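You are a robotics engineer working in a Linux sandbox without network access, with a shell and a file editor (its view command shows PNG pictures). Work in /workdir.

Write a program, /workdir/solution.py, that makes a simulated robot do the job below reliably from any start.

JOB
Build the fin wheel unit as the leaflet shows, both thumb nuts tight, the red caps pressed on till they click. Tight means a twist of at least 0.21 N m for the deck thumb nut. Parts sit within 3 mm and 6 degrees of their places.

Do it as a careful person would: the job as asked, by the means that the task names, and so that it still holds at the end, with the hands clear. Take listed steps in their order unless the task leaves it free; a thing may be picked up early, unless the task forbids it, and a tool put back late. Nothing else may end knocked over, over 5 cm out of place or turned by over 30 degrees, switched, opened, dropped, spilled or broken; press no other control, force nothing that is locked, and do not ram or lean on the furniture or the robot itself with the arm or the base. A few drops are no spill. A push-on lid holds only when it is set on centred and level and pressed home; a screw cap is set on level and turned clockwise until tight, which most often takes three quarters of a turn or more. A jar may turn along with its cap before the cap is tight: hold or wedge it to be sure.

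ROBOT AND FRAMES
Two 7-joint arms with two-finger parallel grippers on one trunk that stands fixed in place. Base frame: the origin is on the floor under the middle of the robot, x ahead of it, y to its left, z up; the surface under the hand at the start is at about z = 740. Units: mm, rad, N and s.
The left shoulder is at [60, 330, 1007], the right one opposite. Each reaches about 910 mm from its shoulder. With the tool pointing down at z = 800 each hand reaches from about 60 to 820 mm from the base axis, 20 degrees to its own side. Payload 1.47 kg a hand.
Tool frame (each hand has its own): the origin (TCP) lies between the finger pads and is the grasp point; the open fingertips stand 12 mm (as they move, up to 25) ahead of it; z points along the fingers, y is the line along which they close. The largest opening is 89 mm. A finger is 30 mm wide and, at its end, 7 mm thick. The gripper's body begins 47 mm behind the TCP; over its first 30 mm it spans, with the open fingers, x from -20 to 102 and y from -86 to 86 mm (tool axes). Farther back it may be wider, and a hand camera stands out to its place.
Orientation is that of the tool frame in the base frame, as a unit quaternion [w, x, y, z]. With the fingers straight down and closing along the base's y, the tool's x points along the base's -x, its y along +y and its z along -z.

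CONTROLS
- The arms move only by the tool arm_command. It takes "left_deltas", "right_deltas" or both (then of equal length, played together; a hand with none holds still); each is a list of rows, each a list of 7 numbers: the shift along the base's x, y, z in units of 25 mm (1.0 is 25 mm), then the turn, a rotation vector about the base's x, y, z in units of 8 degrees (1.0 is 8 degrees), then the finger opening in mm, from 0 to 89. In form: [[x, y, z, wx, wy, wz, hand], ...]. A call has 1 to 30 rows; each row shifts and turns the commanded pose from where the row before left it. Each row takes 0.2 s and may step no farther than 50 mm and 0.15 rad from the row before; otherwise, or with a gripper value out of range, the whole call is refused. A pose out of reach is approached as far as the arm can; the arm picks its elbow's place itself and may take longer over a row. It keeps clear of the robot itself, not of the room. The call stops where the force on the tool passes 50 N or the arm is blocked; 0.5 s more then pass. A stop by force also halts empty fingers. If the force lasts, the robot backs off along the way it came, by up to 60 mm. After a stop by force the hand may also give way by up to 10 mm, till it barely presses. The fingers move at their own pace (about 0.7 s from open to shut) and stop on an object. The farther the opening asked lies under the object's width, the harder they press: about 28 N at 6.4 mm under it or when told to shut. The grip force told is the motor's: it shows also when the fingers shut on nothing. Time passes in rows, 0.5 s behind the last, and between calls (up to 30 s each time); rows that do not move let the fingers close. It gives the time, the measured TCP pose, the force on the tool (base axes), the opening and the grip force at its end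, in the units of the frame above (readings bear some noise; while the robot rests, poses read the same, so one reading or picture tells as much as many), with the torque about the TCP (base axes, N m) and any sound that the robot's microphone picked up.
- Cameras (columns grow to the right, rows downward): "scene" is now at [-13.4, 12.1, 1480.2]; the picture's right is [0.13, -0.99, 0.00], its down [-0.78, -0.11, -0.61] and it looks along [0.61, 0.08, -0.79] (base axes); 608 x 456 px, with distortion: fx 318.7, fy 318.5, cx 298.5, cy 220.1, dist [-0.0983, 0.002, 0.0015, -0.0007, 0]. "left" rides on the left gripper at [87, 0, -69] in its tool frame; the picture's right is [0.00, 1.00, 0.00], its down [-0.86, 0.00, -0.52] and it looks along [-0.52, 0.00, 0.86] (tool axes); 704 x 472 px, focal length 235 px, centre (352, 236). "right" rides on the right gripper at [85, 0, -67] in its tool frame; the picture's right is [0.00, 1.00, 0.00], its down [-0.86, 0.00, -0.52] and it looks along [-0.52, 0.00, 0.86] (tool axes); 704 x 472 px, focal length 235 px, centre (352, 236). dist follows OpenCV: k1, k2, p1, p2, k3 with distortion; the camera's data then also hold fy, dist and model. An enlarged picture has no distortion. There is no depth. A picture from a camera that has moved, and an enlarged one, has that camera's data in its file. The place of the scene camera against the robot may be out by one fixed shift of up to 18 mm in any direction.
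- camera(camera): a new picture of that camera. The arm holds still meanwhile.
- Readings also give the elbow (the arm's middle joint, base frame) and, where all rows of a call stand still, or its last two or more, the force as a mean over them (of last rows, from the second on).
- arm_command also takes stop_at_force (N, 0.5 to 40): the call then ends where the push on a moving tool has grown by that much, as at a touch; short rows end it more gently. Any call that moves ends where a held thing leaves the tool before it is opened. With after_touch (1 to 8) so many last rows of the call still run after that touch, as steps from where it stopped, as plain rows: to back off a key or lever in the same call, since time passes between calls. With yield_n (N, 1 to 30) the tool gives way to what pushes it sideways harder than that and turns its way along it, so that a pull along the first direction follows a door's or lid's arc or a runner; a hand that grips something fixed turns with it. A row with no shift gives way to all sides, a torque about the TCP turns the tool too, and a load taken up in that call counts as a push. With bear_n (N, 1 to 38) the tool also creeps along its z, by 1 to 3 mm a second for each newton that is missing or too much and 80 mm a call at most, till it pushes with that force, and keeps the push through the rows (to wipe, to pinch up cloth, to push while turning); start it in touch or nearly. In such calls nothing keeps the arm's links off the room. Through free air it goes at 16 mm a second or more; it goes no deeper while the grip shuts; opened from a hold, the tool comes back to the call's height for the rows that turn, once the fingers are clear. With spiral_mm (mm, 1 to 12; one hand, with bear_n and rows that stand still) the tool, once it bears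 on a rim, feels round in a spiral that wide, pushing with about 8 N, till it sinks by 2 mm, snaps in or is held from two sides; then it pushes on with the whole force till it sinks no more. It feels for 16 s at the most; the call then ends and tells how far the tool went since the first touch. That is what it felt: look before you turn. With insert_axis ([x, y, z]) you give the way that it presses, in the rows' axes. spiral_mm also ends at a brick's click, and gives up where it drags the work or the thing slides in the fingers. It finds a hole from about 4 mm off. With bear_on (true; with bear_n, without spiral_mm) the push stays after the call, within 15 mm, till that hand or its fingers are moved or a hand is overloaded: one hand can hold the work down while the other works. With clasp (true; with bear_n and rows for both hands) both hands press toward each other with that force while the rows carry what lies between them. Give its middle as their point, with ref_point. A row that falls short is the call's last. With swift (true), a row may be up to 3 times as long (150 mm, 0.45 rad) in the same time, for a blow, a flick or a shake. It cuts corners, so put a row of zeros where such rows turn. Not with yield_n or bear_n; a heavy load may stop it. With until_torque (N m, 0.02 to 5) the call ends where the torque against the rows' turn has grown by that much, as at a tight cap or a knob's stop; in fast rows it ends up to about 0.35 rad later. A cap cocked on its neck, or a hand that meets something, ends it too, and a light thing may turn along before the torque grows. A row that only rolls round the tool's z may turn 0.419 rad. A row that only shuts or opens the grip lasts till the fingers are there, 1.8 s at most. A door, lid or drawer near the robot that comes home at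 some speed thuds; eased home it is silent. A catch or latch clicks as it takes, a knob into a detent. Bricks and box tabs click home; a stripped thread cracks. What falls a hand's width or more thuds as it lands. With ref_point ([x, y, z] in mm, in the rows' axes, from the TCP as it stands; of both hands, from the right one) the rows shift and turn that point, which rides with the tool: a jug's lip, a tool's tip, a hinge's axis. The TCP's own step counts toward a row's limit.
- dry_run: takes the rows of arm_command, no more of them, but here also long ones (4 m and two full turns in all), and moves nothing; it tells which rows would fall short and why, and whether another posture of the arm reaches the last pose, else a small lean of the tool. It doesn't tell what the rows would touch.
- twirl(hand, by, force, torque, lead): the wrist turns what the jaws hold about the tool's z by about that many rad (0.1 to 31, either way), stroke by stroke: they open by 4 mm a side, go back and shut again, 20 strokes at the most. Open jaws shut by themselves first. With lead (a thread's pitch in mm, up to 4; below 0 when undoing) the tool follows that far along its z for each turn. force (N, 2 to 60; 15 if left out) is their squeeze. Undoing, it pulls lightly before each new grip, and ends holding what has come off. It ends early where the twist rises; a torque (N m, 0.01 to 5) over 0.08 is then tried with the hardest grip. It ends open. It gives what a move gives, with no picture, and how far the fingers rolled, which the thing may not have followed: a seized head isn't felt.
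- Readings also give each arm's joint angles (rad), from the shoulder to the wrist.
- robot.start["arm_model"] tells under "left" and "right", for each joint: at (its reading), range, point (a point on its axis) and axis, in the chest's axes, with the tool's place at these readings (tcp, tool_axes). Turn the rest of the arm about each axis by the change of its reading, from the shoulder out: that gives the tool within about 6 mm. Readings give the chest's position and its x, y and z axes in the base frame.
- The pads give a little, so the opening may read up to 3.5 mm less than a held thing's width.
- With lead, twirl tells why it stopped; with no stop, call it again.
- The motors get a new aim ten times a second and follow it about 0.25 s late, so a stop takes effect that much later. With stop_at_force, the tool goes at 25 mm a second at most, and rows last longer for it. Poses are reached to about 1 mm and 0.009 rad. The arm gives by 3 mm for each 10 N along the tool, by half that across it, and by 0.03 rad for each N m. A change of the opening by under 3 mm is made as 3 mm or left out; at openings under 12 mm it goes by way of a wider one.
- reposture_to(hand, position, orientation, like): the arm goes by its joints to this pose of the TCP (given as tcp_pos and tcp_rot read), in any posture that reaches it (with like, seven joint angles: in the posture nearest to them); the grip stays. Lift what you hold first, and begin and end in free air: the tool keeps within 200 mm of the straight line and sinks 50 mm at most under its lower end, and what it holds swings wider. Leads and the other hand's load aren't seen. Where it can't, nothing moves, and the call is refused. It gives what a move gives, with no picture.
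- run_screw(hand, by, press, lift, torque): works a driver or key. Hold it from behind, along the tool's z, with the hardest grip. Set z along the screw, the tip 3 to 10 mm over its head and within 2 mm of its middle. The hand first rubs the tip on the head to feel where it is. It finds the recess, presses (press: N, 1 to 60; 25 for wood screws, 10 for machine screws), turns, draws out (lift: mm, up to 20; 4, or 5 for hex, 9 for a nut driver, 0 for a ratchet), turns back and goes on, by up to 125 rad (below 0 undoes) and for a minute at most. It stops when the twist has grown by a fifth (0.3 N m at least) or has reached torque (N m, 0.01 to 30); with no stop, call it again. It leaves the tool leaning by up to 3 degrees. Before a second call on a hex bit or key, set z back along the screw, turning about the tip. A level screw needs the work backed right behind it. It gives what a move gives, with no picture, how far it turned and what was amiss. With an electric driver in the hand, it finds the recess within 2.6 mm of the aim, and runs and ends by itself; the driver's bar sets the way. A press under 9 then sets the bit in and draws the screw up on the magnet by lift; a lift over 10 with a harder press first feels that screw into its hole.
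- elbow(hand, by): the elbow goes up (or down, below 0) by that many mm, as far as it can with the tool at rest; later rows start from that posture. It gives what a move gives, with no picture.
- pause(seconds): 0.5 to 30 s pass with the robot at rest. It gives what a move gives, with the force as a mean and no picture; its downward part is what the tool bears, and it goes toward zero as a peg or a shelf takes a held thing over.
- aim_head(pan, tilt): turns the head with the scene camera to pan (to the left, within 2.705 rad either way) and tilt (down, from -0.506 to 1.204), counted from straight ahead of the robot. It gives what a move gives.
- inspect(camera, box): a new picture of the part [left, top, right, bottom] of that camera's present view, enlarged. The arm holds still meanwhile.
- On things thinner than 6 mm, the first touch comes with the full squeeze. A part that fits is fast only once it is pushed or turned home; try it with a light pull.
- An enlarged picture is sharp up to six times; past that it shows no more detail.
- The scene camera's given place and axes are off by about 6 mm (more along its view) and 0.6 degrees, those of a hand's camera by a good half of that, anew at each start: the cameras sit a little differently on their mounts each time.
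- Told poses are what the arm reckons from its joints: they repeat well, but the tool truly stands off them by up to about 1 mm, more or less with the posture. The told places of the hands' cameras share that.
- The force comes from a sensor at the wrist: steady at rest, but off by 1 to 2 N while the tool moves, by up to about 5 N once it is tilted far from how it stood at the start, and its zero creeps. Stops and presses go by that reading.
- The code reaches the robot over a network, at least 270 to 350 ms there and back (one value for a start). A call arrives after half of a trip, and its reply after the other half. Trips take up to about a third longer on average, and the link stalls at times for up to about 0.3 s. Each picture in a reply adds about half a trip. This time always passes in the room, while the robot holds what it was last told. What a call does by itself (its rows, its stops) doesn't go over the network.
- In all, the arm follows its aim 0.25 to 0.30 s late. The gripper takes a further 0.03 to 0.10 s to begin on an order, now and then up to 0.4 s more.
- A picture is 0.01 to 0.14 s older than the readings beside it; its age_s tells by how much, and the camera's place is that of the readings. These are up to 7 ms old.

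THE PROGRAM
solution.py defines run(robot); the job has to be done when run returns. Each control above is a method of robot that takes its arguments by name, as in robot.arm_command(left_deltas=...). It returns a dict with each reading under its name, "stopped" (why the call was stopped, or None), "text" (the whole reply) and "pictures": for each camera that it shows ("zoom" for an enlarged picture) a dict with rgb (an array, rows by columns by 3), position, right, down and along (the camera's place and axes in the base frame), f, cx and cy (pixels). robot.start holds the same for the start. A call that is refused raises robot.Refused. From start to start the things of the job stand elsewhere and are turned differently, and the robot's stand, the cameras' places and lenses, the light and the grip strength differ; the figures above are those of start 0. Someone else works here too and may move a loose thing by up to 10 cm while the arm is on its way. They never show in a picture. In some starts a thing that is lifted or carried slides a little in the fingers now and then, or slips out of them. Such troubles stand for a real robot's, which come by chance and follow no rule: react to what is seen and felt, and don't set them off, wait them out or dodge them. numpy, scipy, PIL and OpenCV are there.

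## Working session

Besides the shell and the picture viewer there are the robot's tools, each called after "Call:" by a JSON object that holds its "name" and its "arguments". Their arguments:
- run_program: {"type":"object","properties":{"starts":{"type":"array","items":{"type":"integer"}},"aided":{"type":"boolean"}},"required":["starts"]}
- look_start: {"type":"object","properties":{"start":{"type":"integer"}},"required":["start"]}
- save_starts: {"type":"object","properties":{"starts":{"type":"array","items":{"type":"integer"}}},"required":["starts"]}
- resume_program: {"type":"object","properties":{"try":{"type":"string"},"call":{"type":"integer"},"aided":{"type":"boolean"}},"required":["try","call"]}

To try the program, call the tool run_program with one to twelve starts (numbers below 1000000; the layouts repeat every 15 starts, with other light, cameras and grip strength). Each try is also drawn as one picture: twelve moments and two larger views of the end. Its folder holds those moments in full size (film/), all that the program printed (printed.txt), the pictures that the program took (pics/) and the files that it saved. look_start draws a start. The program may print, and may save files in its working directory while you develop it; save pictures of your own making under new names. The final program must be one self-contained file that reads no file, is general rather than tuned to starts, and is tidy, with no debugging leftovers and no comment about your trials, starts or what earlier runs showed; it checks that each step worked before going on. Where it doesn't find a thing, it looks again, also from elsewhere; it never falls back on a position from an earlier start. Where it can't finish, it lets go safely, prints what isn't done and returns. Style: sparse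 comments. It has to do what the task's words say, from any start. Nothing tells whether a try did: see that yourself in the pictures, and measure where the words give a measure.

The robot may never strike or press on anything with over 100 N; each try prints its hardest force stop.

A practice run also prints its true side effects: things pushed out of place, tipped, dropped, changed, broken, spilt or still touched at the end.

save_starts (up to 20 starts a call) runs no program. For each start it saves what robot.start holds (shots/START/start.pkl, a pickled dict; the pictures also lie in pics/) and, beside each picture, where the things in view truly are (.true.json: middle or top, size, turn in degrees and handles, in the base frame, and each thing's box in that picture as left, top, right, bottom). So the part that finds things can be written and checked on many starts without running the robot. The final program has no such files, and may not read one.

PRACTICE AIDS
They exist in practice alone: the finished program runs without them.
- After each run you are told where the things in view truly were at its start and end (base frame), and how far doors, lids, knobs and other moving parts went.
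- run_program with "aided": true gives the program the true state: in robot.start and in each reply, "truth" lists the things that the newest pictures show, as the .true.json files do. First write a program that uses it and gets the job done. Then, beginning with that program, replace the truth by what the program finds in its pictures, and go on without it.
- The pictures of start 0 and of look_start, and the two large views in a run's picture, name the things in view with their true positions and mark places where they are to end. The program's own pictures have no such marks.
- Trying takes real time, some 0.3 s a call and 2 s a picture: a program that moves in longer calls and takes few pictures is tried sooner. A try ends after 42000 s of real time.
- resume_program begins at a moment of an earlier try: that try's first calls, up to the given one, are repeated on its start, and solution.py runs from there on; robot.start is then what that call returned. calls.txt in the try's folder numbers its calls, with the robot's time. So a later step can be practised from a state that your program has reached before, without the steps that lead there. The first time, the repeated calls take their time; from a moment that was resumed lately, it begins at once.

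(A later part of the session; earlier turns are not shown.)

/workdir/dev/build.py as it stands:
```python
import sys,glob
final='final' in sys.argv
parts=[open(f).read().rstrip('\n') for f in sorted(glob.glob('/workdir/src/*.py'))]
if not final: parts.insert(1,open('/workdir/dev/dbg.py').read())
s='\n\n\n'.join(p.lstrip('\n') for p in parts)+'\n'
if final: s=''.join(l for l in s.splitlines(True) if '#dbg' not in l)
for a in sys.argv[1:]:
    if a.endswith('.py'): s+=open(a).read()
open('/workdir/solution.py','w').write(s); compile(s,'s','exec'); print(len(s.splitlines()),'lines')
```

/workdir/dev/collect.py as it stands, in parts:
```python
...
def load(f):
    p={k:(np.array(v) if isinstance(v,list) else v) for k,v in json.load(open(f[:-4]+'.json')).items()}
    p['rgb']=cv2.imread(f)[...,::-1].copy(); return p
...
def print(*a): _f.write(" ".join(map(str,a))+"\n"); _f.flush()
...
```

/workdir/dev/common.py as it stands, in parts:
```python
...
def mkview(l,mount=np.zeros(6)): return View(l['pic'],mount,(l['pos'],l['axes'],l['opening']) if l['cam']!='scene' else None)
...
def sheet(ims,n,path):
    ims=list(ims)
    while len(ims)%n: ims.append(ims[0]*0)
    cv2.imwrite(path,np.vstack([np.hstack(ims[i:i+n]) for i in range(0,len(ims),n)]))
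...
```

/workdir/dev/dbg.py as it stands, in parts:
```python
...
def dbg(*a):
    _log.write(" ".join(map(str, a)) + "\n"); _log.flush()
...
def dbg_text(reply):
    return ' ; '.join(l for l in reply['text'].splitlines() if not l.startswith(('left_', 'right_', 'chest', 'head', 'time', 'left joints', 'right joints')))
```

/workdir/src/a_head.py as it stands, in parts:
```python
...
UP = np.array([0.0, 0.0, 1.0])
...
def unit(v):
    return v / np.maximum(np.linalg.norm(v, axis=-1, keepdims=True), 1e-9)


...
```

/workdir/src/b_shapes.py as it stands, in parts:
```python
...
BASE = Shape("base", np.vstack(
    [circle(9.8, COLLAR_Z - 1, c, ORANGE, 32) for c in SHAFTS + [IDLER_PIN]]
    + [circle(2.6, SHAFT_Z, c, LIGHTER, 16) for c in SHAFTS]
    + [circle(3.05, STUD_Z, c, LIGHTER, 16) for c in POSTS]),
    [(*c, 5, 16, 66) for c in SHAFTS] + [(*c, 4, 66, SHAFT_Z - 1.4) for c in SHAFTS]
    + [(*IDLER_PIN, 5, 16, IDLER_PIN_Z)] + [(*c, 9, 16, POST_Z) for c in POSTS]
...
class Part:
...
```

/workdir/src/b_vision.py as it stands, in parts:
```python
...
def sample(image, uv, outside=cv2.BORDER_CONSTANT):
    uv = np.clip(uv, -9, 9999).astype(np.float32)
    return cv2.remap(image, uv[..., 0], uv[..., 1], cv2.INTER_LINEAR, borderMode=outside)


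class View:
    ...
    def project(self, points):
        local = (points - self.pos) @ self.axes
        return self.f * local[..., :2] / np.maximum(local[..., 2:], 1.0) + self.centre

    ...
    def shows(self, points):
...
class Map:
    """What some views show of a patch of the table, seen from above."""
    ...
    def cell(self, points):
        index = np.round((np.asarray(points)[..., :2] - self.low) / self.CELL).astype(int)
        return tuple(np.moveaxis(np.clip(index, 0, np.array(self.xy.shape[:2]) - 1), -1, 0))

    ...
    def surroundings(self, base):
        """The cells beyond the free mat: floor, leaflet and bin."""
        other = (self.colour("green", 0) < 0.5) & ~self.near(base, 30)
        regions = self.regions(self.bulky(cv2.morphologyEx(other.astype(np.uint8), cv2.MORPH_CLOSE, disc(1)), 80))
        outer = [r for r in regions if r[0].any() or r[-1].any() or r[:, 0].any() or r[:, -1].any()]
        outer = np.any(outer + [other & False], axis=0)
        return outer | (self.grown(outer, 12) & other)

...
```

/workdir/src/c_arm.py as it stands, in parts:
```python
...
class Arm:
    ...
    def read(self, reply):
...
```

Call:
{"name": "run_program", "arguments": {"starts": [1,2,3,4,5,6], "aided": true}}

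```text
start 1: the program ran to its end; ended at 947 s after 278 calls; force stops 0; side effects: fin wheel is still touched; picture: runs/015_start1/film.png
truly, at the start (base frame, mm): drive gear middle [608.0, -272.0, 763.0], turned 79.0 degrees; pulling wheel middle [700.0, -296.0, 747.0], turned -100.0 degrees; drive gear middle [497.0, -512.0, 763.0], turned 165.0 degrees; sealing wheel middle [502.0, 239.0, 747.0], turned 84.0 degrees; drive gear middle [767.0, -36.0, 763.0], turned 118.0 degrees; pulling wheel middle [554.0, -179.0, 747.0], turned -34.0 degrees; drive gear middle [819.0, -349.0, 763.0], turned 32.0 degrees; sealing wheel middle [481.0, 21.0, 747.0], turned 4.0 degrees; idler gear middle [472.0, -269.0, 751.0], turned 99.0 degrees; deck plate middle [665.0, 139.0, 751.0], turned -1.0 degrees; wheel cap middle [520.0, 361.0, 747.0], turned -63.0 degrees; wheel cap middle [602.0, 312.0, 747.0], turned 138.0 degrees; wheel cap middle [716.0, 373.0, 747.0], turned 81.0 degrees; wheel cap middle [835.0, 220.0, 747.0], turned -106.0 degrees; deck thumb nut middle [755.0, -167.0, 755.0], turned -24.0 degrees; deck thumb nut middle [631.0, -410.0, 755.0], turned -132.0 degrees
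truly, at the end (base frame, mm): drive gear middle [700.0, -146.0, 783.0], turned 117.0 degrees; pulling wheel middle [651.0, -56.0, 809.0], turned -65.0 degrees; drive gear middle [700.0, -55.0, 783.0], turned -116.0 degrees; sealing wheel middle [502.0, 239.0, 747.0], turned 84.0 degrees; drive gear middle [650.0, -145.0, 783.0], turned 125.0 degrees; pulling wheel middle [700.0, -55.0, 799.0], turned 4.0 degrees; drive gear middle [650.0, -55.0, 783.0], turned 55.0 degrees; sealing wheel middle [481.0, 21.0, 747.0], turned 4.0 degrees; idler gear middle [700.0, -100.0, 771.0], turned 132.0 degrees; deck plate middle [675.0, -100.0, 796.0], turned -90.0 degrees; wheel cap middle [520.0, 361.0, 747.0], turned -63.0 degrees; wheel cap middle [602.0, 312.0, 747.0], turned 138.0 degrees; wheel cap middle [716.0, 373.0, 747.0], turned 81.0 degrees; wheel cap middle [835.0, 220.0, 747.0], turned -106.0 degrees; deck thumb nut middle [675.0, -210.0, 805.0], turned -21.0 degrees; deck thumb nut middle [675.0, 10.0, 805.0], turned -100.0 degrees
Not done: not in

start 2: the program ran to its end; ended at 1068 s after 386 calls; force stops 0; side effects: none; picture: runs/015_start2/film.png
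truly, at the start (base frame, mm): drive gear middle [837.0, -271.0, 763.0], turned 50.0 degrees; pulling wheel middle [547.0, -121.0, 747.0], turned 138.0 degrees; drive gear middle [485.0, -403.0, 763.0], turned 178.0 degrees; sealing wheel middle [489.0, 102.0, 747.0], turned -139.0 degrees; drive gear middle [726.0, 163.0, 763.0], turned -88.0 degrees; pulling wheel middle [706.0, -261.0, 747.0], turned -40.0 degrees; drive gear middle [768.0, -103.0, 763.0], turned -26.0 degrees; sealing wheel middle [560.0, -10.0, 747.0], turned 128.0 degrees; idler gear middle [660.0, -173.0, 751.0], turned 90.0 degrees; deck plate middle [610.0, 271.0, 751.0], turned -4.0 degrees; wheel cap middle [576.0, 165.0, 747.0], turned -141.0 degrees; wheel cap middle [510.0, 436.0, 747.0], turned 132.0 degrees; wheel cap middle [781.0, 306.0, 747.0], turned 95.0 degrees; wheel cap middle [757.0, 450.0, 747.0], turned -104.0 degrees; deck thumb nut middle [536.0, -194.0, 755.0], turned -55.0 degrees; deck thumb nut middle [593.0, -336.0, 755.0], turned -107.0 degrees
truly, at the end (base frame, mm): drive gear middle [700.0, -45.0, 783.0], turned 66.0 degrees; pulling wheel middle [700.0, 45.0, 799.0], turned -175.0 degrees; drive gear middle [700.0, 45.0, 783.0], turned -115.0 degrees; sealing wheel middle [700.0, -45.0, 799.0], turned -174.0 degrees; drive gear middle [650.0, 45.0, 783.0], turned 0.0 degrees; pulling wheel middle [650.0, 45.0, 799.0], turned -60.0 degrees; drive gear middle [650.0, -45.0, 783.0], turned -1.0 degrees; sealing wheel middle [650.0, -45.0, 799.0], turned 119.0 degrees; idler gear middle [700.0, 0.0, 771.0], turned 108.0 degrees; deck plate middle [675.0, -1.0, 796.0], turned -90.0 degrees; wheel cap middle [700.0, 45.0, 813.0], turned -149.0 degrees;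 wheel cap middle [700.0, -45.0, 813.0], turned 88.0 degrees; wheel cap middle [650.0, -45.0, 813.0], turned 31.0 degrees; wheel cap middle [650.0, 45.0, 813.0], turned -136.0 degrees; deck thumb nut middle [675.0, 110.0, 805.0], turned -29.0 degrees; deck thumb nut middle [675.0, -110.0, 805.0], turned -95.0 degrees

start 3: the program ran to its end; ended at 881 s after 291 calls; force stops 0; side effects: none; picture: runs/015_start3/film.png
truly, at the start (base frame, mm): drive gear middle [725.0, -360.0, 763.0], turned 95.0 degrees; pulling wheel middle [528.0, 46.0, 747.0], turned -25.0 degrees; drive gear middle [619.0, -130.0, 763.0], turned 160.0 degrees; sealing wheel middle [507.0, 150.0, 747.0], turned -91.0 degrees; drive gear middle [699.0, -129.0, 763.0], turned -90.0 degrees; pulling wheel middle [535.0, -133.0, 747.0], turned -163.0 degrees; drive gear middle [724.0, -259.0, 763.0], turned -169.0 degrees; sealing wheel middle [776.0, -20.0, 747.0], turned 120.0 degrees; idler gear middle [465.0, -333.0, 751.0], turned -7.0 degrees; deck plate middle [635.0, 332.0, 751.0], turned -7.0 degrees; wheel cap middle [561.0, 541.0, 747.0], turned -117.0 degrees; wheel cap middle [877.0, 456.0, 747.0], turned 83.0 degrees; wheel cap middle [462.0, 292.0, 747.0], turned 8.0 degrees; wheel cap middle [694.0, 443.0, 747.0], turned -153.0 degrees; deck thumb nut middle [597.0, 7.0, 755.0], turned 49.0 degrees; deck thumb nut middle [493.0, -210.0, 755.0], turned -151.0 degrees
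truly, at the end (base frame, mm): drive gear middle [650.0, 145.0, 783.0], turned 119.0 degrees; pulling wheel middle [650.0, 145.0, 799.0], turned -1.0 degrees; drive gear middle [700.0, 145.0, 783.0], turned 178.0 degrees; sealing wheel middle [700.0, 55.0, 799.0], turned -118.0 degrees; drive gear middle [650.0, 55.0, 783.0], turned -120.0 degrees; pulling wheel middle [700.0, 145.0, 799.0], turned -122.0 degrees; drive gear middle [700.0, 55.0, 783.0], turned -178.0 degrees; sealing wheel middle [776.0, -20.0, 747.0], turned 120.0 degrees; idler gear middle [700.0, 100.0, 771.0], turned 57.0 degrees; deck plate middle [676.0, 100.0, 796.0], turned -90.0 degrees; wheel cap middle [561.0, 541.0, 747.0], turned -117.0 degrees; wheel cap middle [877.0, 456.0, 747.0], turned 83.0 degrees; wheel cap middle [462.0, 292.0, 747.0], turned 8.0 degrees; wheel cap middle [694.0, 443.0, 747.0], turned -153.0 degrees; deck thumb nut middle [675.0, -10.0, 805.0], turned -5.0 degrees; deck thumb nut middle [675.0, 210.0, 805.0], turned -112.0 degrees
Not done: no sealing wheel in sight

start 4: the program ran to its end; ended at 798 s after 242 calls; force stops 0; side effects: none; picture: runs/015_start4/film.png
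truly, at the start (base frame, mm): drive gear middle [505.0, -283.0, 763.0], turned 180.0 degrees; pulling wheel middle [813.0, 105.0, 747.0], turned -77.0 degrees; drive gear middle [570.0, -418.0, 763.0], turned -156.0 degrees; sealing wheel middle [577.0, 147.0, 747.0], turned -82.0 degrees; drive gear middle [704.0, -125.0, 763.0], turned 30.0 degrees; pulling wheel middle [559.0, -12.0, 747.0], turned 46.0 degrees; drive gear middle [687.0, -245.0, 763.0], turned 134.0 degrees; sealing wheel middle [488.0, 241.0, 747.0], turned 95.0 degrees; idler gear middle [477.0, -4.0, 751.0], turned -85.0 degrees; deck plate middle [690.0, 340.0, 751.0], turned 7.0 degrees; wheel cap middle [693.0, 211.0, 747.0], turned -108.0 degrees; wheel cap middle [568.0, 454.0, 747.0], turned -81.0 degrees; wheel cap middle [735.0, 524.0, 747.0], turned 11.0 degrees; wheel cap middle [884.0, 426.0, 747.0], turned 143.0 degrees; deck thumb nut middle [569.0, -249.0, 755.0], turned 89.0 degrees; deck thumb nut middle [586.0, -341.0, 755.0], turned -25.0 degrees
truly, at the end (base frame, mm): drive gear middle [700.0, 95.0, 783.0], turned -121.0 degrees; pulling wheel middle [813.0, 105.0, 747.0], turned -77.0 degrees; drive gear middle [650.0, 95.0, 783.0], turned -120.0 degrees; sealing wheel middle [577.0, 147.0, 747.0], turned -82.0 degrees; drive gear middle [650.0, 5.0, 783.0], turned 0.0 degrees; pulling wheel middle [700.0, 95.0, 799.0], turned 59.0 degrees; drive gear middle [700.0, 5.0, 783.0], turned 118.0 degrees; sealing wheel middle [488.0, 241.0, 747.0], turned 95.0 degrees; idler gear middle [700.0, 50.0, 771.0], turned -89.0 degrees; deck plate middle [675.0, 51.0, 796.0], turned -90.0 degrees; wheel cap middle [693.0, 211.0, 747.0], turned -108.0 degrees; wheel cap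 middle [568.0, 454.0, 747.0], turned -81.0 degrees; wheel cap middle [735.0, 524.0, 747.0], turned 11.0 degrees; wheel cap middle [884.0, 426.0, 747.0], turned 143.0 degrees; deck thumb nut middle [675.0, 160.0, 805.0], turned 143.0 degrees; deck thumb nut middle [675.0, -60.0, 805.0], turned -11.0 degrees
Not done: no hand can bring the pulling wheel

start 5: the program ran to its end; ended at 1064 s after 394 calls; force stops 0; side effects: none; picture: runs/015_start5/film.png
truly, at the start (base frame, mm): drive gear middle [650.0, -221.0, 763.0], turned -104.0 degrees; pulling wheel middle [473.0, 6.0, 747.0], turned -68.0 degrees; drive gear middle [634.0, -347.0, 763.0], turned 94.0 degrees; sealing wheel middle [486.0, 113.0, 747.0], turned 115.0 degrees; drive gear middle [494.0, -448.0, 763.0], turned -20.0 degrees; pulling wheel middle [570.0, -233.0, 747.0], turned 167.0 degrees; drive gear middle [581.0, -131.0, 763.0], turned 50.0 degrees; sealing wheel middle [585.0, 371.0, 747.0], turned 70.0 degrees; idler gear middle [754.0, -389.0, 751.0], turned 53.0 degrees; deck plate middle [686.0, 150.0, 751.0], turned -2.0 degrees; wheel cap middle [576.0, 284.0, 747.0], turned -9.0 degrees; wheel cap middle [478.0, 226.0, 747.0], turned -152.0 degrees; wheel cap middle [544.0, -38.0, 747.0], turned 9.0 degrees; wheel cap middle [862.0, 246.0, 747.0], turned 43.0 degrees; deck thumb nut middle [467.0, -167.0, 755.0], turned -30.0 degrees; deck thumb nut middle [809.0, -164.0, 755.0], turned 174.0 degrees
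truly, at the end (base frame, mm): drive gear middle [650.0, -6.0, 783.0], turned -121.0 degrees; pulling wheel middle [700.0, -5.0, 799.0], turned -63.0 degrees; drive gear middle [700.0, -95.0, 783.0], turned 128.0 degrees; sealing wheel middle [700.0, -95.0, 799.0], turned 69.0 degrees; drive gear middle [700.0, -5.0, 783.0], turned 57.0 degrees; pulling wheel middle [650.0, -6.0, 799.0], turned 179.0 degrees; drive gear middle [650.0, -95.0, 783.0], turned 61.0 degrees; sealing wheel middle [650.0, -95.0, 799.0], turned 61.0 degrees; idler gear middle [700.0, -50.0, 771.0], turned 100.0 degrees; deck plate middle [675.0, -50.0, 796.0], turned -90.0 degrees; wheel cap middle [576.0, 284.0, 747.0], turned -9.0 degrees; wheel cap middle [700.0, -5.0, 813.0], turned -176.0 degrees; wheel cap middle [700.0, -95.0, 813.0], turned -16.0 degrees; wheel cap middle [862.0, 246.0, 747.0], turned 43.0 degrees; deck thumb nut middle [675.0, 60.0, 805.0], turned -7.0 degrees; deck thumb nut middle [675.0, -160.0, 805.0], turned 175.0 degrees
Not done: no wheel cap there

start 6: the program ran to its end; ended at 1110 s after 345 calls; force stops 0; side effects: none; picture: runs/015_start6/film.png
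truly, at the start (base frame, mm): drive gear middle [582.0, 59.0, 763.0], turned -11.0 degrees; pulling wheel middle [558.0, -296.0, 747.0], turned -155.0 degrees; drive gear middle [439.0, -254.0, 763.0], turned -92.0 degrees; sealing wheel middle [498.0, 137.0, 747.0], turned -31.0 degrees; drive gear middle [786.0, -295.0, 763.0], turned -82.0 degrees; pulling wheel middle [444.0, 41.0, 747.0], turned 150.0 degrees; drive gear middle [672.0, -238.0, 763.0], turned -100.0 degrees; sealing wheel middle [797.0, 18.0, 747.0], turned -111.0 degrees; idler gear middle [609.0, -435.0, 751.0], turned -32.0 degrees; deck plate middle [662.0, 268.0, 751.0], turned 4.0 degrees; wheel cap middle [791.0, 409.0, 747.0], turned -9.0 degrees; wheel cap middle [581.0, 146.0, 747.0], turned -4.0 degrees; wheel cap middle [675.0, 422.0, 747.0], turned 129.0 degrees; wheel cap middle [843.0, 309.0, 747.0], turned 84.0 degrees; deck thumb nut middle [594.0, -113.0, 755.0], turned -68.0 degrees; deck thumb nut middle [468.0, -338.0, 755.0], turned -26.0 degrees
truly, at the end (base frame, mm): drive gear middle [650.0, 45.0, 783.0], turned 0.0 degrees; pulling wheel middle [650.0, 45.0, 799.0], turned 180.0 degrees; drive gear middle [700.0, 45.0, 783.0], turned -61.0 degrees; sealing wheel middle [700.0, -45.0, 799.0], turned -119.0 degrees; drive gear middle [650.0, -45.0, 783.0], turned -60.0 degrees; pulling wheel middle [700.0, 45.0, 799.0], turned 180.0 degrees; drive gear middle [700.0, -45.0, 783.0], turned -59.0 degrees; sealing wheel middle [797.0, 18.0, 747.0], turned -111.0 degrees; idler gear middle [700.0, 0.0, 771.0], turned 19.0 degrees; deck plate middle [675.0, 0.0, 796.0], turned -90.0 degrees; wheel cap middle [791.0, 409.0, 747.0], turned -9.0 degrees; wheel cap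 middle [581.0, 146.0, 747.0], turned -4.0 degrees; wheel cap middle [675.0, 422.0, 747.0], turned 129.0 degrees; wheel cap middle [843.0, 309.0, 747.0], turned 84.0 degrees; deck thumb nut middle [675.0, -110.0, 805.0], turned -53.0 degrees; deck thumb nut middle [675.0, 110.0, 805.0], turned 19.0 degrees
Not done: no room for the hand
```

```bash
cd /workdir; for f in runs/015*/dbg.txt; do echo == $f $(grep -c STEP $f); grep -E "RETRY|STOP|NOT IN|OFF|staged|HEARD" $f | grep -v "heard: snap" | cut -c1-170 | head -8; done
```

```text
== runs/015_start1/dbg.txt 11
RETRY no drive gear there
  staged -0.5918590301370159 [-0.5  0.4 -0.7]
  NOT IN
== runs/015_start2/dbg.txt 16
== runs/015_start3/dbg.txt 11
RETRY no thumb nut in sight
  staged -0.0962131026788029 [0.2 0.  0.5]
RETRY no sealing wheel in sight
RETRY no sealing wheel in sight
RETRY no sealing wheel in sight
RETRY no sealing wheel in sight
== runs/015_start4/dbg.txt 10
RETRY no drive gear there
  staged -0.004606807270874924 [0.3 0.2 0.4]
== runs/015_start5/dbg.txt 19
  staged -0.1093289780927762 [-0.5  0.2 -0.2]
  OFF [1.19 0.65 4.9 ] [ 0.12 -0.15  0.06]
RETRY no wheel cap there
RETRY no wheel cap there
RETRY no wheel cap there
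RETRY no wheel cap there
RETRY no wheel cap there
== runs/015_start6/dbg.txt 16
RETRY no drive gear there
  staged -0.09931412153321162 [ 0.2 -0.2 -0.1]
  staged -0.3000211164154507 [-0.2  0.1  0.3]
RETRY no room for the hand
RETRY no room for the hand
RETRY no room for the hand
RETRY no room for the hand
```

```bash
cd /workdir && tail -22 runs/015_start1/dbg.txt | cut -c1-150; echo; tail -5 runs/015_start5/dbg.txt | cut -c1-150; echo; tail -7 runs/015_start6/dbg.txt | cut -c1-150; grep -h -B2 "RETRY no drive" runs/015*/dbg.txt | grep sight | cut -c1-150; cat > dev/stats.py <<'E'
import sys,glob,re,numpy as np
np.set_printoptions(precision=2,suppress=True,linewidth=200)
R={}
def nums(s): return [float(x) for x in re.findall(r'-?\d+\.?\d*(?:e-?\d+)?',s)]
for f in sorted(sum((glob.glob(f'runs/{a}*/dbg.txt') for a in sys.argv[1:]),[])):
    name=None;k=0
    for l in open(f):
        if l.startswith('STEP'): name=' '.join(l.split()[2:4]); k=0
        w=l.split()
        if not w or not name: continue
        if w[0]=='held':
            k+=1
            if k%2: R.setdefault(('held',name),[]).append(nums(l)[:7])
        if w[0]=='unit' and nums(l)[4]>.4: R.setdefault(('unit',''),[]).append(nums(l)[:5])
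        if w[0]=='placed': R.setdefault(('placed',name),[]).append(nums(l)[2:4])
        if w[0]=='gear': n=nums(l); R.setdefault(('gear',''),[]).append([n[4],n[8] if len(n)>8 else 0])
        if w[0]=='sight': R.setdefault(('sight',name),[]).append(nums(l)[4:5])
        if w[0]=='press': R.setdefault(('press',''),[]).append(nums(l)[:5])
for k,r in sorted(R.items()):
    r=np.array(r); print(*k,len(r),'med',np.median(r,0),'min',r.min(0),'max',r.max(0))
E
python3 dev/stats.py 015
```

```text
  unit [-0.23  0.16  0.01] -0.0 0.62 27
  pic 20
  placed [ 0.52  0.28 -0.72] 0.94 | true [-0.93 -1.   -0.39] dyaw -0.1 tilt 1 z [791.0, 806.0]
STEP 9 pulling wheel right 0 -8 -4 -3.6
  gear [-0.34 -0.74 -0.14] -1.5 0.86 | true [-0.31 -1.06 -1.25] dyaw 0.5 tilt 0 z [760.0, 806.0]
  pic 21
  sight pulling wheel [ 700.23 -294.96  740.  ] 20.1 1.0 | true [-0.23 -1.04  0.  ] dyaw -0.1 tilt 0 z [740.0, 754.0]
  grip right 0 -52 38 -3.8
  sight pulling wheel [ 700.39 -294.57  740.  ] 20.2 0.96 | true [-0.39 -1.43  0.  ] dyaw -0.2 tilt 0 z [740.0, 754.0]
  shut 49.2 [-0.09 -0.03 -0.4 ] [-0.5 -0.3  0.2]
  held [ 0.52  0.89 -0.01] [-0.    0.12 -0.03] 1.0 49.2 | true [-0.17 -1.08 -0.9 ] dyaw -0.4 tilt 0 z [832.0, 846.0]
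  held [ 0.48  0.92 -0.04] [ 0.14  0.18 -0.12] 1.0 49.2 | true [-0.13 -1.1  -0.87] dyaw -0.3 tilt 0 z [832.0, 846.0]
  unit [-0.2  -0.24  0.12] 0.07 0.58 48
  pic 22
  push 12.0 [0.39 0.34] [-0.7 -0.3  1.3] True 
  push 11.8 [0.39 0.14] [-1.1 -0.6  1. ] True 
  push 10.9 [0.19 0.34] [-1.4 -0.2  0. ] True 
  push 10.7 [ 0.59 -0.16] [ 0.1 -0.2  0.2] True 
  push 8.9 [ 0.69 -0.06] [-0.1 -0.1 -0.3] True 
  push 9.0 [ 0.79 -0.16] [-0.8 -0.7  1.8] True 
  push 9.0 [ 0.79 -0.46] [-0.3 -0.8  1.9] True 
  NOT IN

  sight wheel cap [576.94 283.35 740.  ] 0.0 0.83 | true [-0.94  0.65  0.  ] dyaw 0.0 tilt 0 z [740.0, 754.0]
  grip left 0 -4 -24 -4.5
  sight wheel cap [577.41 283.63 740.  ] 0.0 0.39 | true [-1.41  0.37  0.  ] dyaw 0.0 tilt 0 z [740.0, 754.0]
  pic 37
RETRY no wheel cap there

RETRY no room for the hand
survey whe:580,146 whe:673,423 whe:840,310 whe:788,410 sea:797,18
STEP 11 sealing wheel left 24 -48 68 -10.0
  gear [-0.15  0.19 -0.11] 0.3 0.91 | true [-0.34 -1.07 -0.4 ] dyaw -0.3 tilt 0 z [760.0, 806.0]
  pic 30
  sight sealing wheel [797.23  18.33 740.  ] 8.9 0.91 | true [-0.23 -0.33  0.  ] dyaw 0.1 tilt 0 z [740.0, 754.0]
RETRY no room for the hand
  sight drive gear [ 494.05 -514.48  740.  ] -33.5 0.01 | true [50.95 69.48  0.  ] dyaw 18.5 tilt 0 z [740.0, 786.0]
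  sight drive gear [ 684.41 -244.49  740.  ] 10.4 0.01 | true [-65.41  66.49   0.  ] dyaw 2.6 tilt 0 z [740.0, 786.0]
  sight drive gear [ 436.57 -255.91  740.  ] 37.5 0.13 | true [56.43 -2.09  0.  ] dyaw -9.5 tilt 0 z [740.0, 786.0]
gear  21 med [ 0.88 -0.2 ] min [ 0.48 -0.5 ] max [1.  0.5]
held deck plate 6 med [-0.13  0.1   0.23  0.    0.05  0.12  0.85] min [-1.28 -0.94 -0.65 -0.   -0.17 -0.39  0.76] max [ 0.46  0.5   0.62 -0.    0.43  0.35  0.9 ]
held drive gear 24 med [0.33 0.79 0.26 0.   0.05 0.01 0.85] min [-0.71 -1.01 -0.57 -0.   -0.3  -0.68  0.65] max [ 1.3   1.46  1.47 -0.    0.2   0.7   0.91]
held idler gear 6 med [ 0.52  0.67 -0.03  0.    0.07  0.    0.5 ] min [-0.47 -0.19 -0.34  0.    0.   -0.    0.41] max [ 1.23  0.79  0.4   0.    0.19 -0.    0.65]
held pulling wheel 11 med [-0.13  0.65 -0.14  0.   -0.02 -0.08  0.9 ] min [-0.79 -0.56 -0.84  0.   -0.2  -1.04  0.73] max [0.52 0.89 1.29 0.   0.17 0.41 1.  ]
held sealing wheel 6 med [-0.15  0.42  0.34  0.   -0.08 -0.21  0.92] min [-0.71 -1.2   0.    0.   -0.23 -0.9   0.81] max [0.76 1.4  0.75 0.   0.21 0.07 0.98]
held thumb nut 12 med [0.2  0.73 0.16 0.   0.08 0.   0.99] min [-0.29 -1.16 -0.43 -0.   -0.03  0.    0.93] max [ 1.01  1.23  1.15 -0.    0.18  0.    1.  ]
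held wheel cap 6 med [-0.42  0.18 -0.8   0.   -0.09  0.    0.33] min [-0.99 -0.46 -1.21  0.   -0.27 -0.    0.24] max [-0.23  0.56 -0.4   0.    0.05 -0.    0.59]
placed deck plate 6 med [-0.34  0.92] min [-0.44  0.88] max [0.11 0.99]
placed drive gear 24 med [-0.58  0.8 ] min [-1.07  0.7 ] max [-0.24  0.85]
placed idler gear 6 med [-0.95  0.7 ] min [-1.05  0.65] max [-0.73  0.84]
placed pulling wheel 10 med [-0.73  0.87] min [-1.08  0.8 ] max [-0.51  0.94]
placed sealing wheel 6 med [-0.62  0.88] min [-0.89  0.75] max [-0.09  0.93]
placed thumb nut 12 med [0.34 0.91] min [0.05 0.87] max [0.61 0.97]
placed wheel cap 6 med [-2.25  0.73] min [-2.73  0.  ] max [0.   0.78]
press  6 med [ 4.    0.15 -7.45  4.1  27.3 ] min [ 4.   -0.17 -8.7  -3.   24.5 ] max [ 4.    0.79 -5.6   5.   30.  ]
sight deck plate 16 med [0.95] min [0.86] max [1.]
sight drive gear 54 med [0.94] min [0.01] max [1.]
sight idler gear 12 med [0.69] min [0.62] max [0.75]
sight pulling wheel 22 med [0.97] min [0.82] max [1.]
sight sealing wheel 16 med [0.91] min [0.76] max [1.]
sight thumb nut 32 med [0.91] min [0.62] max [1.]
sight wheel cap 22 med [0.76] min [0.35] max [0.97]
unit  113 med [-0.07  0.01  0.12  0.    0.86] min [-0.54 -0.44 -0.16 -0.13  0.43] max [0.83 0.51 0.54 0.19 1.  ]
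```

```bash
cd /workdir && cat > dev/x_jam.py <<'E'

def run(robot):
    S='right'
    def show(tag,r): dbg(tag,r[S+'_tcp_pos'],r[S+'_ft_force'],r[S+'_ft_torque'],r[S+'_gripper_width'],dbg_text(r)[:60]); return r
    def go(rows,**k): return robot.arm_command(**{S+'_deltas':rows},**k)
    r=show('0',robot.start)
    for k in range(10):
        f=np.array(r[S+'_ft_force']); r=show('down',go([[f[0]*.15/50,f[1]*.15/50,-.05,0,0,0,0]]*2))
        if r[S+'_ft_force'][2]>16: break
E
python3 dev/build.py dev/x_jam.py; tail -18 runs/015_start1/calls.txt | tr '\n' ';'; python3 - <<'E'
exec(open('/workdir/dev/common.py').read())
n=len(glob.glob('runs/015_start2/v*.jpg'))
sheet([cv2.imread('runs/015_start2/v%03d.jpg'%k) for k in (n-3,n-2,n-1)]+[cv2.imread('runs/015_start5/v037.jpg')],2,'pics/c.png')
E
```

```text
1152 lines
261 910.8 s arm_command;262 913.1 s arm_command;263 913.5 s inspect;264 915.2 s arm_command;265 918.1 s arm_command;266 920.6 s arm_command;267 922.4 s arm_command;268 925.0 s arm_command;269 926.6 s arm_command;270 929.1 s arm_command;271 930.9 s arm_command;272 933.4 s arm_command;273 935.5 s arm_command;274 938.0 s arm_command;275 940.0 s arm_command;276 942.5 s arm_command;277 944.7 s arm_command;278 947.3 s arm_command;
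```

Call:
{"name": "resume_program", "arguments": {"try": "runs/015_start1", "call": 265, "aided": true}}

```text
start 1: the program ran to its end; ended at 932 s after 10 calls; force stops 0; side effects: fin wheel is still touched; picture: runs/016_start1/film.png
truly, at the start (base frame, mm): drive gear middle [608.0, -272.0, 763.0], turned 79.0 degrees; pulling wheel middle [700.0, -296.0, 747.0], turned -100.0 degrees; drive gear middle [497.0, -512.0, 763.0], turned 165.0 degrees; sealing wheel middle [502.0, 239.0, 747.0], turned 84.0 degrees; drive gear middle [767.0, -36.0, 763.0], turned 118.0 degrees; pulling wheel middle [554.0, -179.0, 747.0], turned -34.0 degrees; drive gear middle [819.0, -349.0, 763.0], turned 32.0 degrees; sealing wheel middle [481.0, 21.0, 747.0], turned 4.0 degrees; idler gear middle [472.0, -269.0, 751.0], turned 99.0 degrees; deck plate middle [665.0, 139.0, 751.0], turned -1.0 degrees; wheel cap middle [520.0, 361.0, 747.0], turned -63.0 degrees; wheel cap middle [602.0, 312.0, 747.0], turned 138.0 degrees; wheel cap middle [716.0, 373.0, 747.0], turned 81.0 degrees; wheel cap middle [835.0, 220.0, 747.0], turned -106.0 degrees; deck thumb nut middle [755.0, -167.0, 755.0], turned -24.0 degrees; deck thumb nut middle [631.0, -410.0, 755.0], turned -132.0 degrees
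truly, at the end (base frame, mm): drive gear middle [700.0, -145.0, 783.0], turned 120.0 degrees; pulling wheel middle [650.0, -55.0, 799.0], turned -62.0 degrees; drive gear middle [700.0, -55.0, 783.0], turned -120.0 degrees; sealing wheel middle [502.0, 239.0, 747.0], turned 84.0 degrees; drive gear middle [650.0, -145.0, 783.0], turned 120.0 degrees; pulling wheel middle [700.0, -55.0, 799.0], turned 0.0 degrees; drive gear middle [650.0, -55.0, 783.0], turned 58.0 degrees; sealing wheel middle [481.0, 21.0, 747.0], turned 4.0 degrees; idler gear middle [700.0, -100.0, 771.0], turned 135.0 degrees; deck plate middle [675.0, -100.0, 796.0], turned -90.0 degrees; wheel cap middle [520.0, 361.0, 747.0], turned -63.0 degrees; wheel cap middle [602.0, 312.0, 747.0], turned 138.0 degrees; wheel cap middle [716.0, 373.0, 747.0], turned 81.0 degrees; wheel cap middle [835.0, 220.0, 747.0], turned -106.0 degrees; deck thumb nut middle [675.0, -210.0, 805.0], turned -21.0 degrees; deck thumb nut middle [675.0, 10.0, 805.0], turned -100.0 degrees
```

```bash
cd /workdir && cut -c1-200 $(ls -d runs/016*)/dbg.txt
```

```text
0 [649.9, -54.7, 830.3] [-1.0, -0.5, -0.3] [-0.02, -0.07, -0.01] 49.2 stopped in row 10 (right hand): the force on the tool change
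down [649.8, -54.7, 830.3] [-2.0, -0.9, 3.0] [-0.03, -0.02, -0.01] 49.2 
down [649.8, -54.7, 830.3] [-3.7, -1.7, 6.1] [-0.07, 0.03, -0.01] 49.2 
down [648.6, -55.5, 823.2] [0.0, 0.8, -1.7] [0.02, -0.11, -0.01] 49.2 
down [648.8, -55.4, 821.1] [-0.8, 0.2, -1.3] [0.03, -0.12, 0.0] 49.2 
down [648.6, -55.2, 818.4] [-0.4, 0.1, -1.6] [0.01, -0.1, 0.0] 49.2 
down [649.0, -55.2, 817.0] [-0.9, -0.2, -0.1] [0.0, -0.13, -0.01] 49.2 
down [649.2, -55.2, 816.9] [-1.8, -0.8, 4.7] [-0.05, -0.09, -0.02] 49.2 
down [649.1, -55.2, 816.9] [-2.6, -1.7, 7.2] [-0.05, -0.09, -0.02] 49.2 
down [649.1, -55.1, 816.9] [-4.1, -2.3, 10.1] [-0.09, -0.05, -0.02] 49.2 
down [649.0, -55.2, 816.8] [-4.2, -1.9, 13.3] [-0.05, -0.08, 0.01] 49.2 
```

View /workdir/pics/c.png

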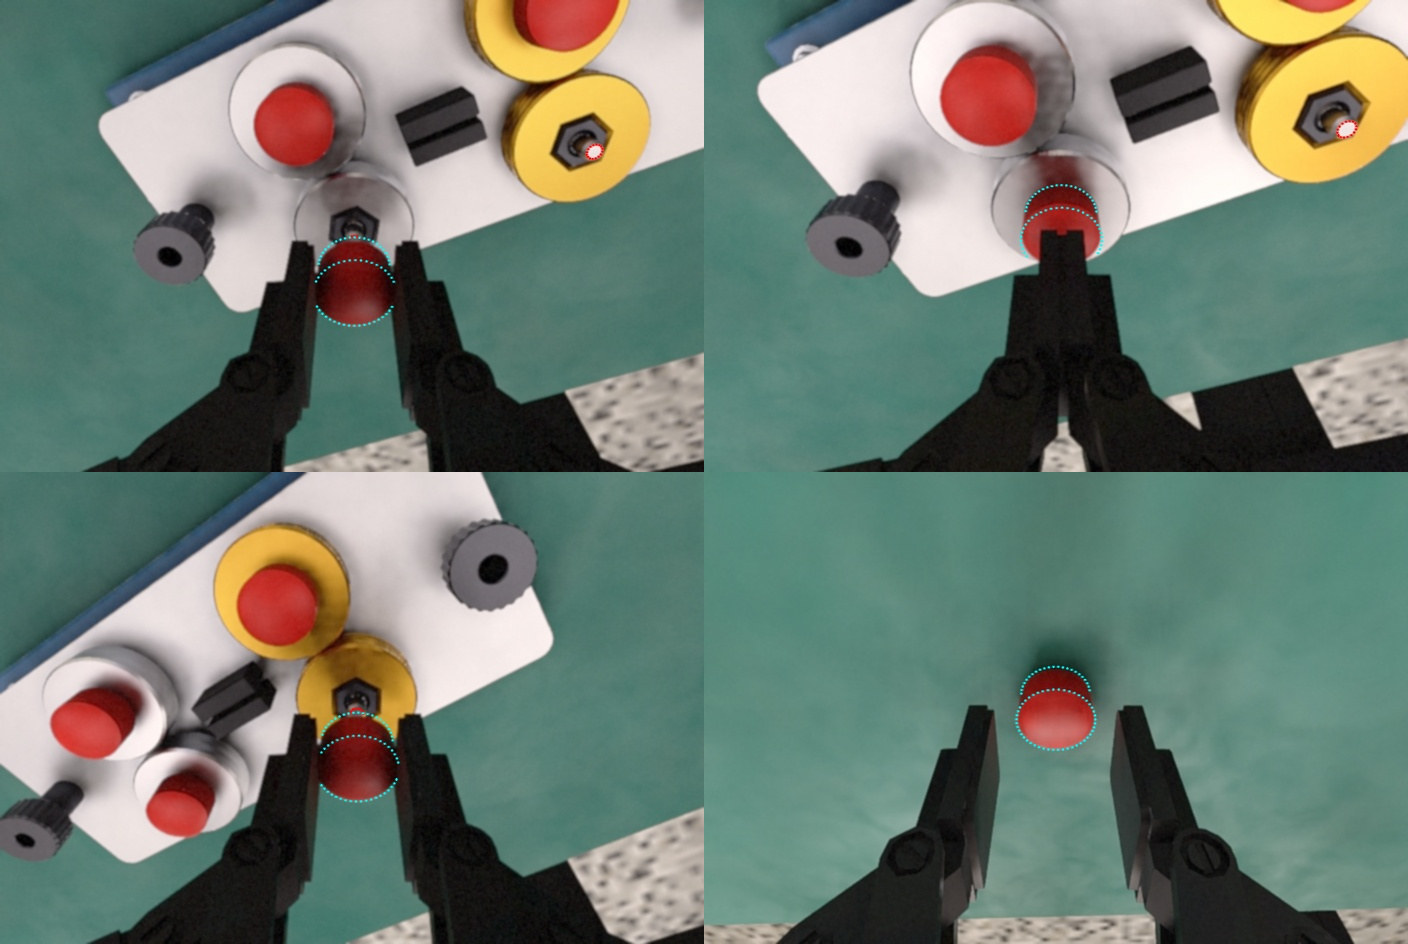

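```bash
cd /workdir && python3 - <<'E'
import json,glob,pickle,numpy as np
seen={}
for f in sorted(glob.glob('shots/*/pics/*.true.json'))+sorted(glob.glob('runs/01*/pics/*.true.json')):
    for t in json.load(open(f)):
        if t['name'] not in ('drive gear','idler gear','pulling wheel','sealing wheel','deck thumb nut','wheel cap','deck plate'): seen.setdefault((f.split('/')[1],t['name']),t)
for f in glob.glob('runs/00[78]*/log.pkl'):
    for l in pickle.load(open(f,'rb')):
        for t in l['truth']:
            if t['name'] not in ('drive gear','idler gear','pulling wheel','sealing wheel','deck thumb nut','wheel cap','deck plate'): seen.setdefault((f.split('/')[1],t['name']),t)
for k,t in list(seen.items())[:12]: print(k,{a:b for a,b in t.items() if a not in('box','name')})
E
cat > dev/t11.py <<'E'
exec(open('/workdir/dev/common.py').read())
cal=pickle.load(open('dev/cal.pkl','rb'))
for f,C in list(cal.items()):
    L=pickle.load(open(f,'rb'))
    tiles=[mkview(l,C['scene'][0]) for l in L if l['tag']=='tile']; tiles=[tiles[1],tiles[0],tiles[2]]
    b=Part(BASE,*C['scene'][1:]); M=Map(tiles,b.pos[:2]-(330,720),b.pos[:2]+(400,720)); out=M.surroundings(b)&(M.xy[...,0]>780)
    print(f[5:16],b.pos[1].round(),[int(M.xy[:,M.cell([0,b.pos[1]+y])[1],0][out[:,M.cell([0,b.pos[1]+y])[1]]].min(initial=2000)) for y in (-200,-100,0,100,200,300,400,500)])
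E
python3 dev/t11.py
```

```text
007_start0/ 101.0 [883, 875, 867, 859, 2000, 2000, 935, 919]
007_start1/ -99.0 [1053, 885, 885, 887, 887, 1027, 939, 923]
007_start2/ 0.0 [2000, 850, 856, 862, 870, 876, 928, 918]
008_start11 0.0 [860, 864, 868, 870, 2000, 2000, 932, 916]
008_start13 -2.0 [887, 885, 881, 877, 951, 2000, 921, 913]
008_start3/ 101.0 [1020, 860, 860, 864, 864, 1052, 926, 916]
008_start4/ 51.0 [883, 875, 869, 865, 859, 2000, 925, 913]
008_start5/ -50.0 [899, 887, 873, 861, 2000, 2000, 933, 919]
008_start7/ -103.0 [815, 823, 829, 835, 839, 2000, 935, 919]
008_start8/ 99.0 [1030, 858, 868, 880, 890, 988, 930, 916]Traceback (most recent call last):
  File "<stdin>", line 5, in <module>
TypeError: string indices must be integers, not 'str'
```

```bash
cd /workdir && python3 - <<'E'
import json,glob,pickle,numpy as np
seen={}
N=('drive gear','idler gear','pulling wheel','sealing wheel','deck thumb nut','wheel cap','deck plate')
for f in sorted(glob.glob('shots/*/pics/*.true.json'))+sorted(glob.glob('runs/01*/pics/*.true.json')):
    T=json.load(open(f))
    if isinstance(T,dict): T=T.get('things',[])
    for t in T:
        if t['name'] not in N: seen.setdefault((f.split('/')[1],t['name']),t)
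for k,t in list(seen.items())[:8]: print(k,{a:b for a,b in t.items() if a not in('box','name')})
E
python3 - <<'E'
import json,glob,numpy as np,cv2
best=[]
for f in glob.glob('/workdir/runs/00[78]*/pics/*_left.json')+glob.glob('/workdir/runs/00[78]*/pics/*_right.json'):
    if f.endswith('true.json'): continue
    p=json.load(open(f))
    if 'position' in p: best.append((p['position'][0],p['position'][1],f))
best.sort(reverse=True); print([(round(a),round(b),f[14:]) for a,b,f in best[:5]])
E
```

```text
[(892, -266, '007_start2/pics/053_right.json'), (860, 92, '008_start4/pics/027_left.json'), (851, 114, '008_start11/pics/034_left.json'), (841, 109, '008_start8/pics/027_left.json'), (838, -376, '008_start11/pics/060_right.json')]
```

```bash
cd /workdir && cat > dev/t12.py <<'E'
exec(open('/workdir/dev/common.py').read())
cal=pickle.load(open('dev/cal.pkl','rb'))
for f,C in list(cal.items()):
    L=pickle.load(open(f,'rb'))
    tiles=[mkview(l,C['scene'][0]) for l in L if l['tag']=='tile']; tiles=[tiles[1],tiles[0],tiles[2]]
    b=Part(BASE,*C['scene'][1:]); M=Map(tiles,b.pos[:2]-(330,720),b.pos[:2]+(400,720)); out=M.surroundings(b)&(M.xy[...,0]>780)
    ys=b.pos[1]+np.array([-90,90]); xs=[M.xy[:,M.cell([0,y])[1],0][out[:,M.cell([0,y])[1]]].min() for y in ys]
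    p0,p1=[np.array([x,y,740]) for x,y in zip(xs,ys)]; e=unit(p1-p0); n=np.cross(e,UP); r=[]
    for l in L:
        if l['tag']!='wide': continue
        v=mkview(l,C[l['cam']][0]); best=[]
        for lean in range(0,50,2):
            up=UP*np.cos(np.radians(lean))+n*np.sin(np.radians(lean))
            P=p0+np.arange(-60,240,1.)[None,:,None]*e+np.arange(5,90,1.)[:,None,None]*up
            ok=v.shows(P)&tiles[0].shows(P)
            if ok.mean()<.6: break
            a,c=[cv2.GaussianBlur(sample(w.image,w.project(P)),(0,0),2)[ok].ravel() for w in (v,tiles[0])]; best.append((np.corrcoef(a,c)[0,1],lean))
        if len(best)>10: r.append((max(best)[1],round(max(best)[0],2)))
    print(f[5:16],r)
E
python3 dev/t12.py
```

```text
007_start0/ [(24, np.float64(0.95))]
007_start1/ [(16, np.float64(0.83))]
007_start2/ []
008_start11 [(22, np.float64(0.91))]
008_start13 []
008_start3/ [(26, np.float64(0.87))]
008_start4/ [(28, np.float64(0.94))]
008_start5/ []
008_start7/ [(20, np.float64(0.73))]
008_start8/ [(22, np.float64(0.88))]
```

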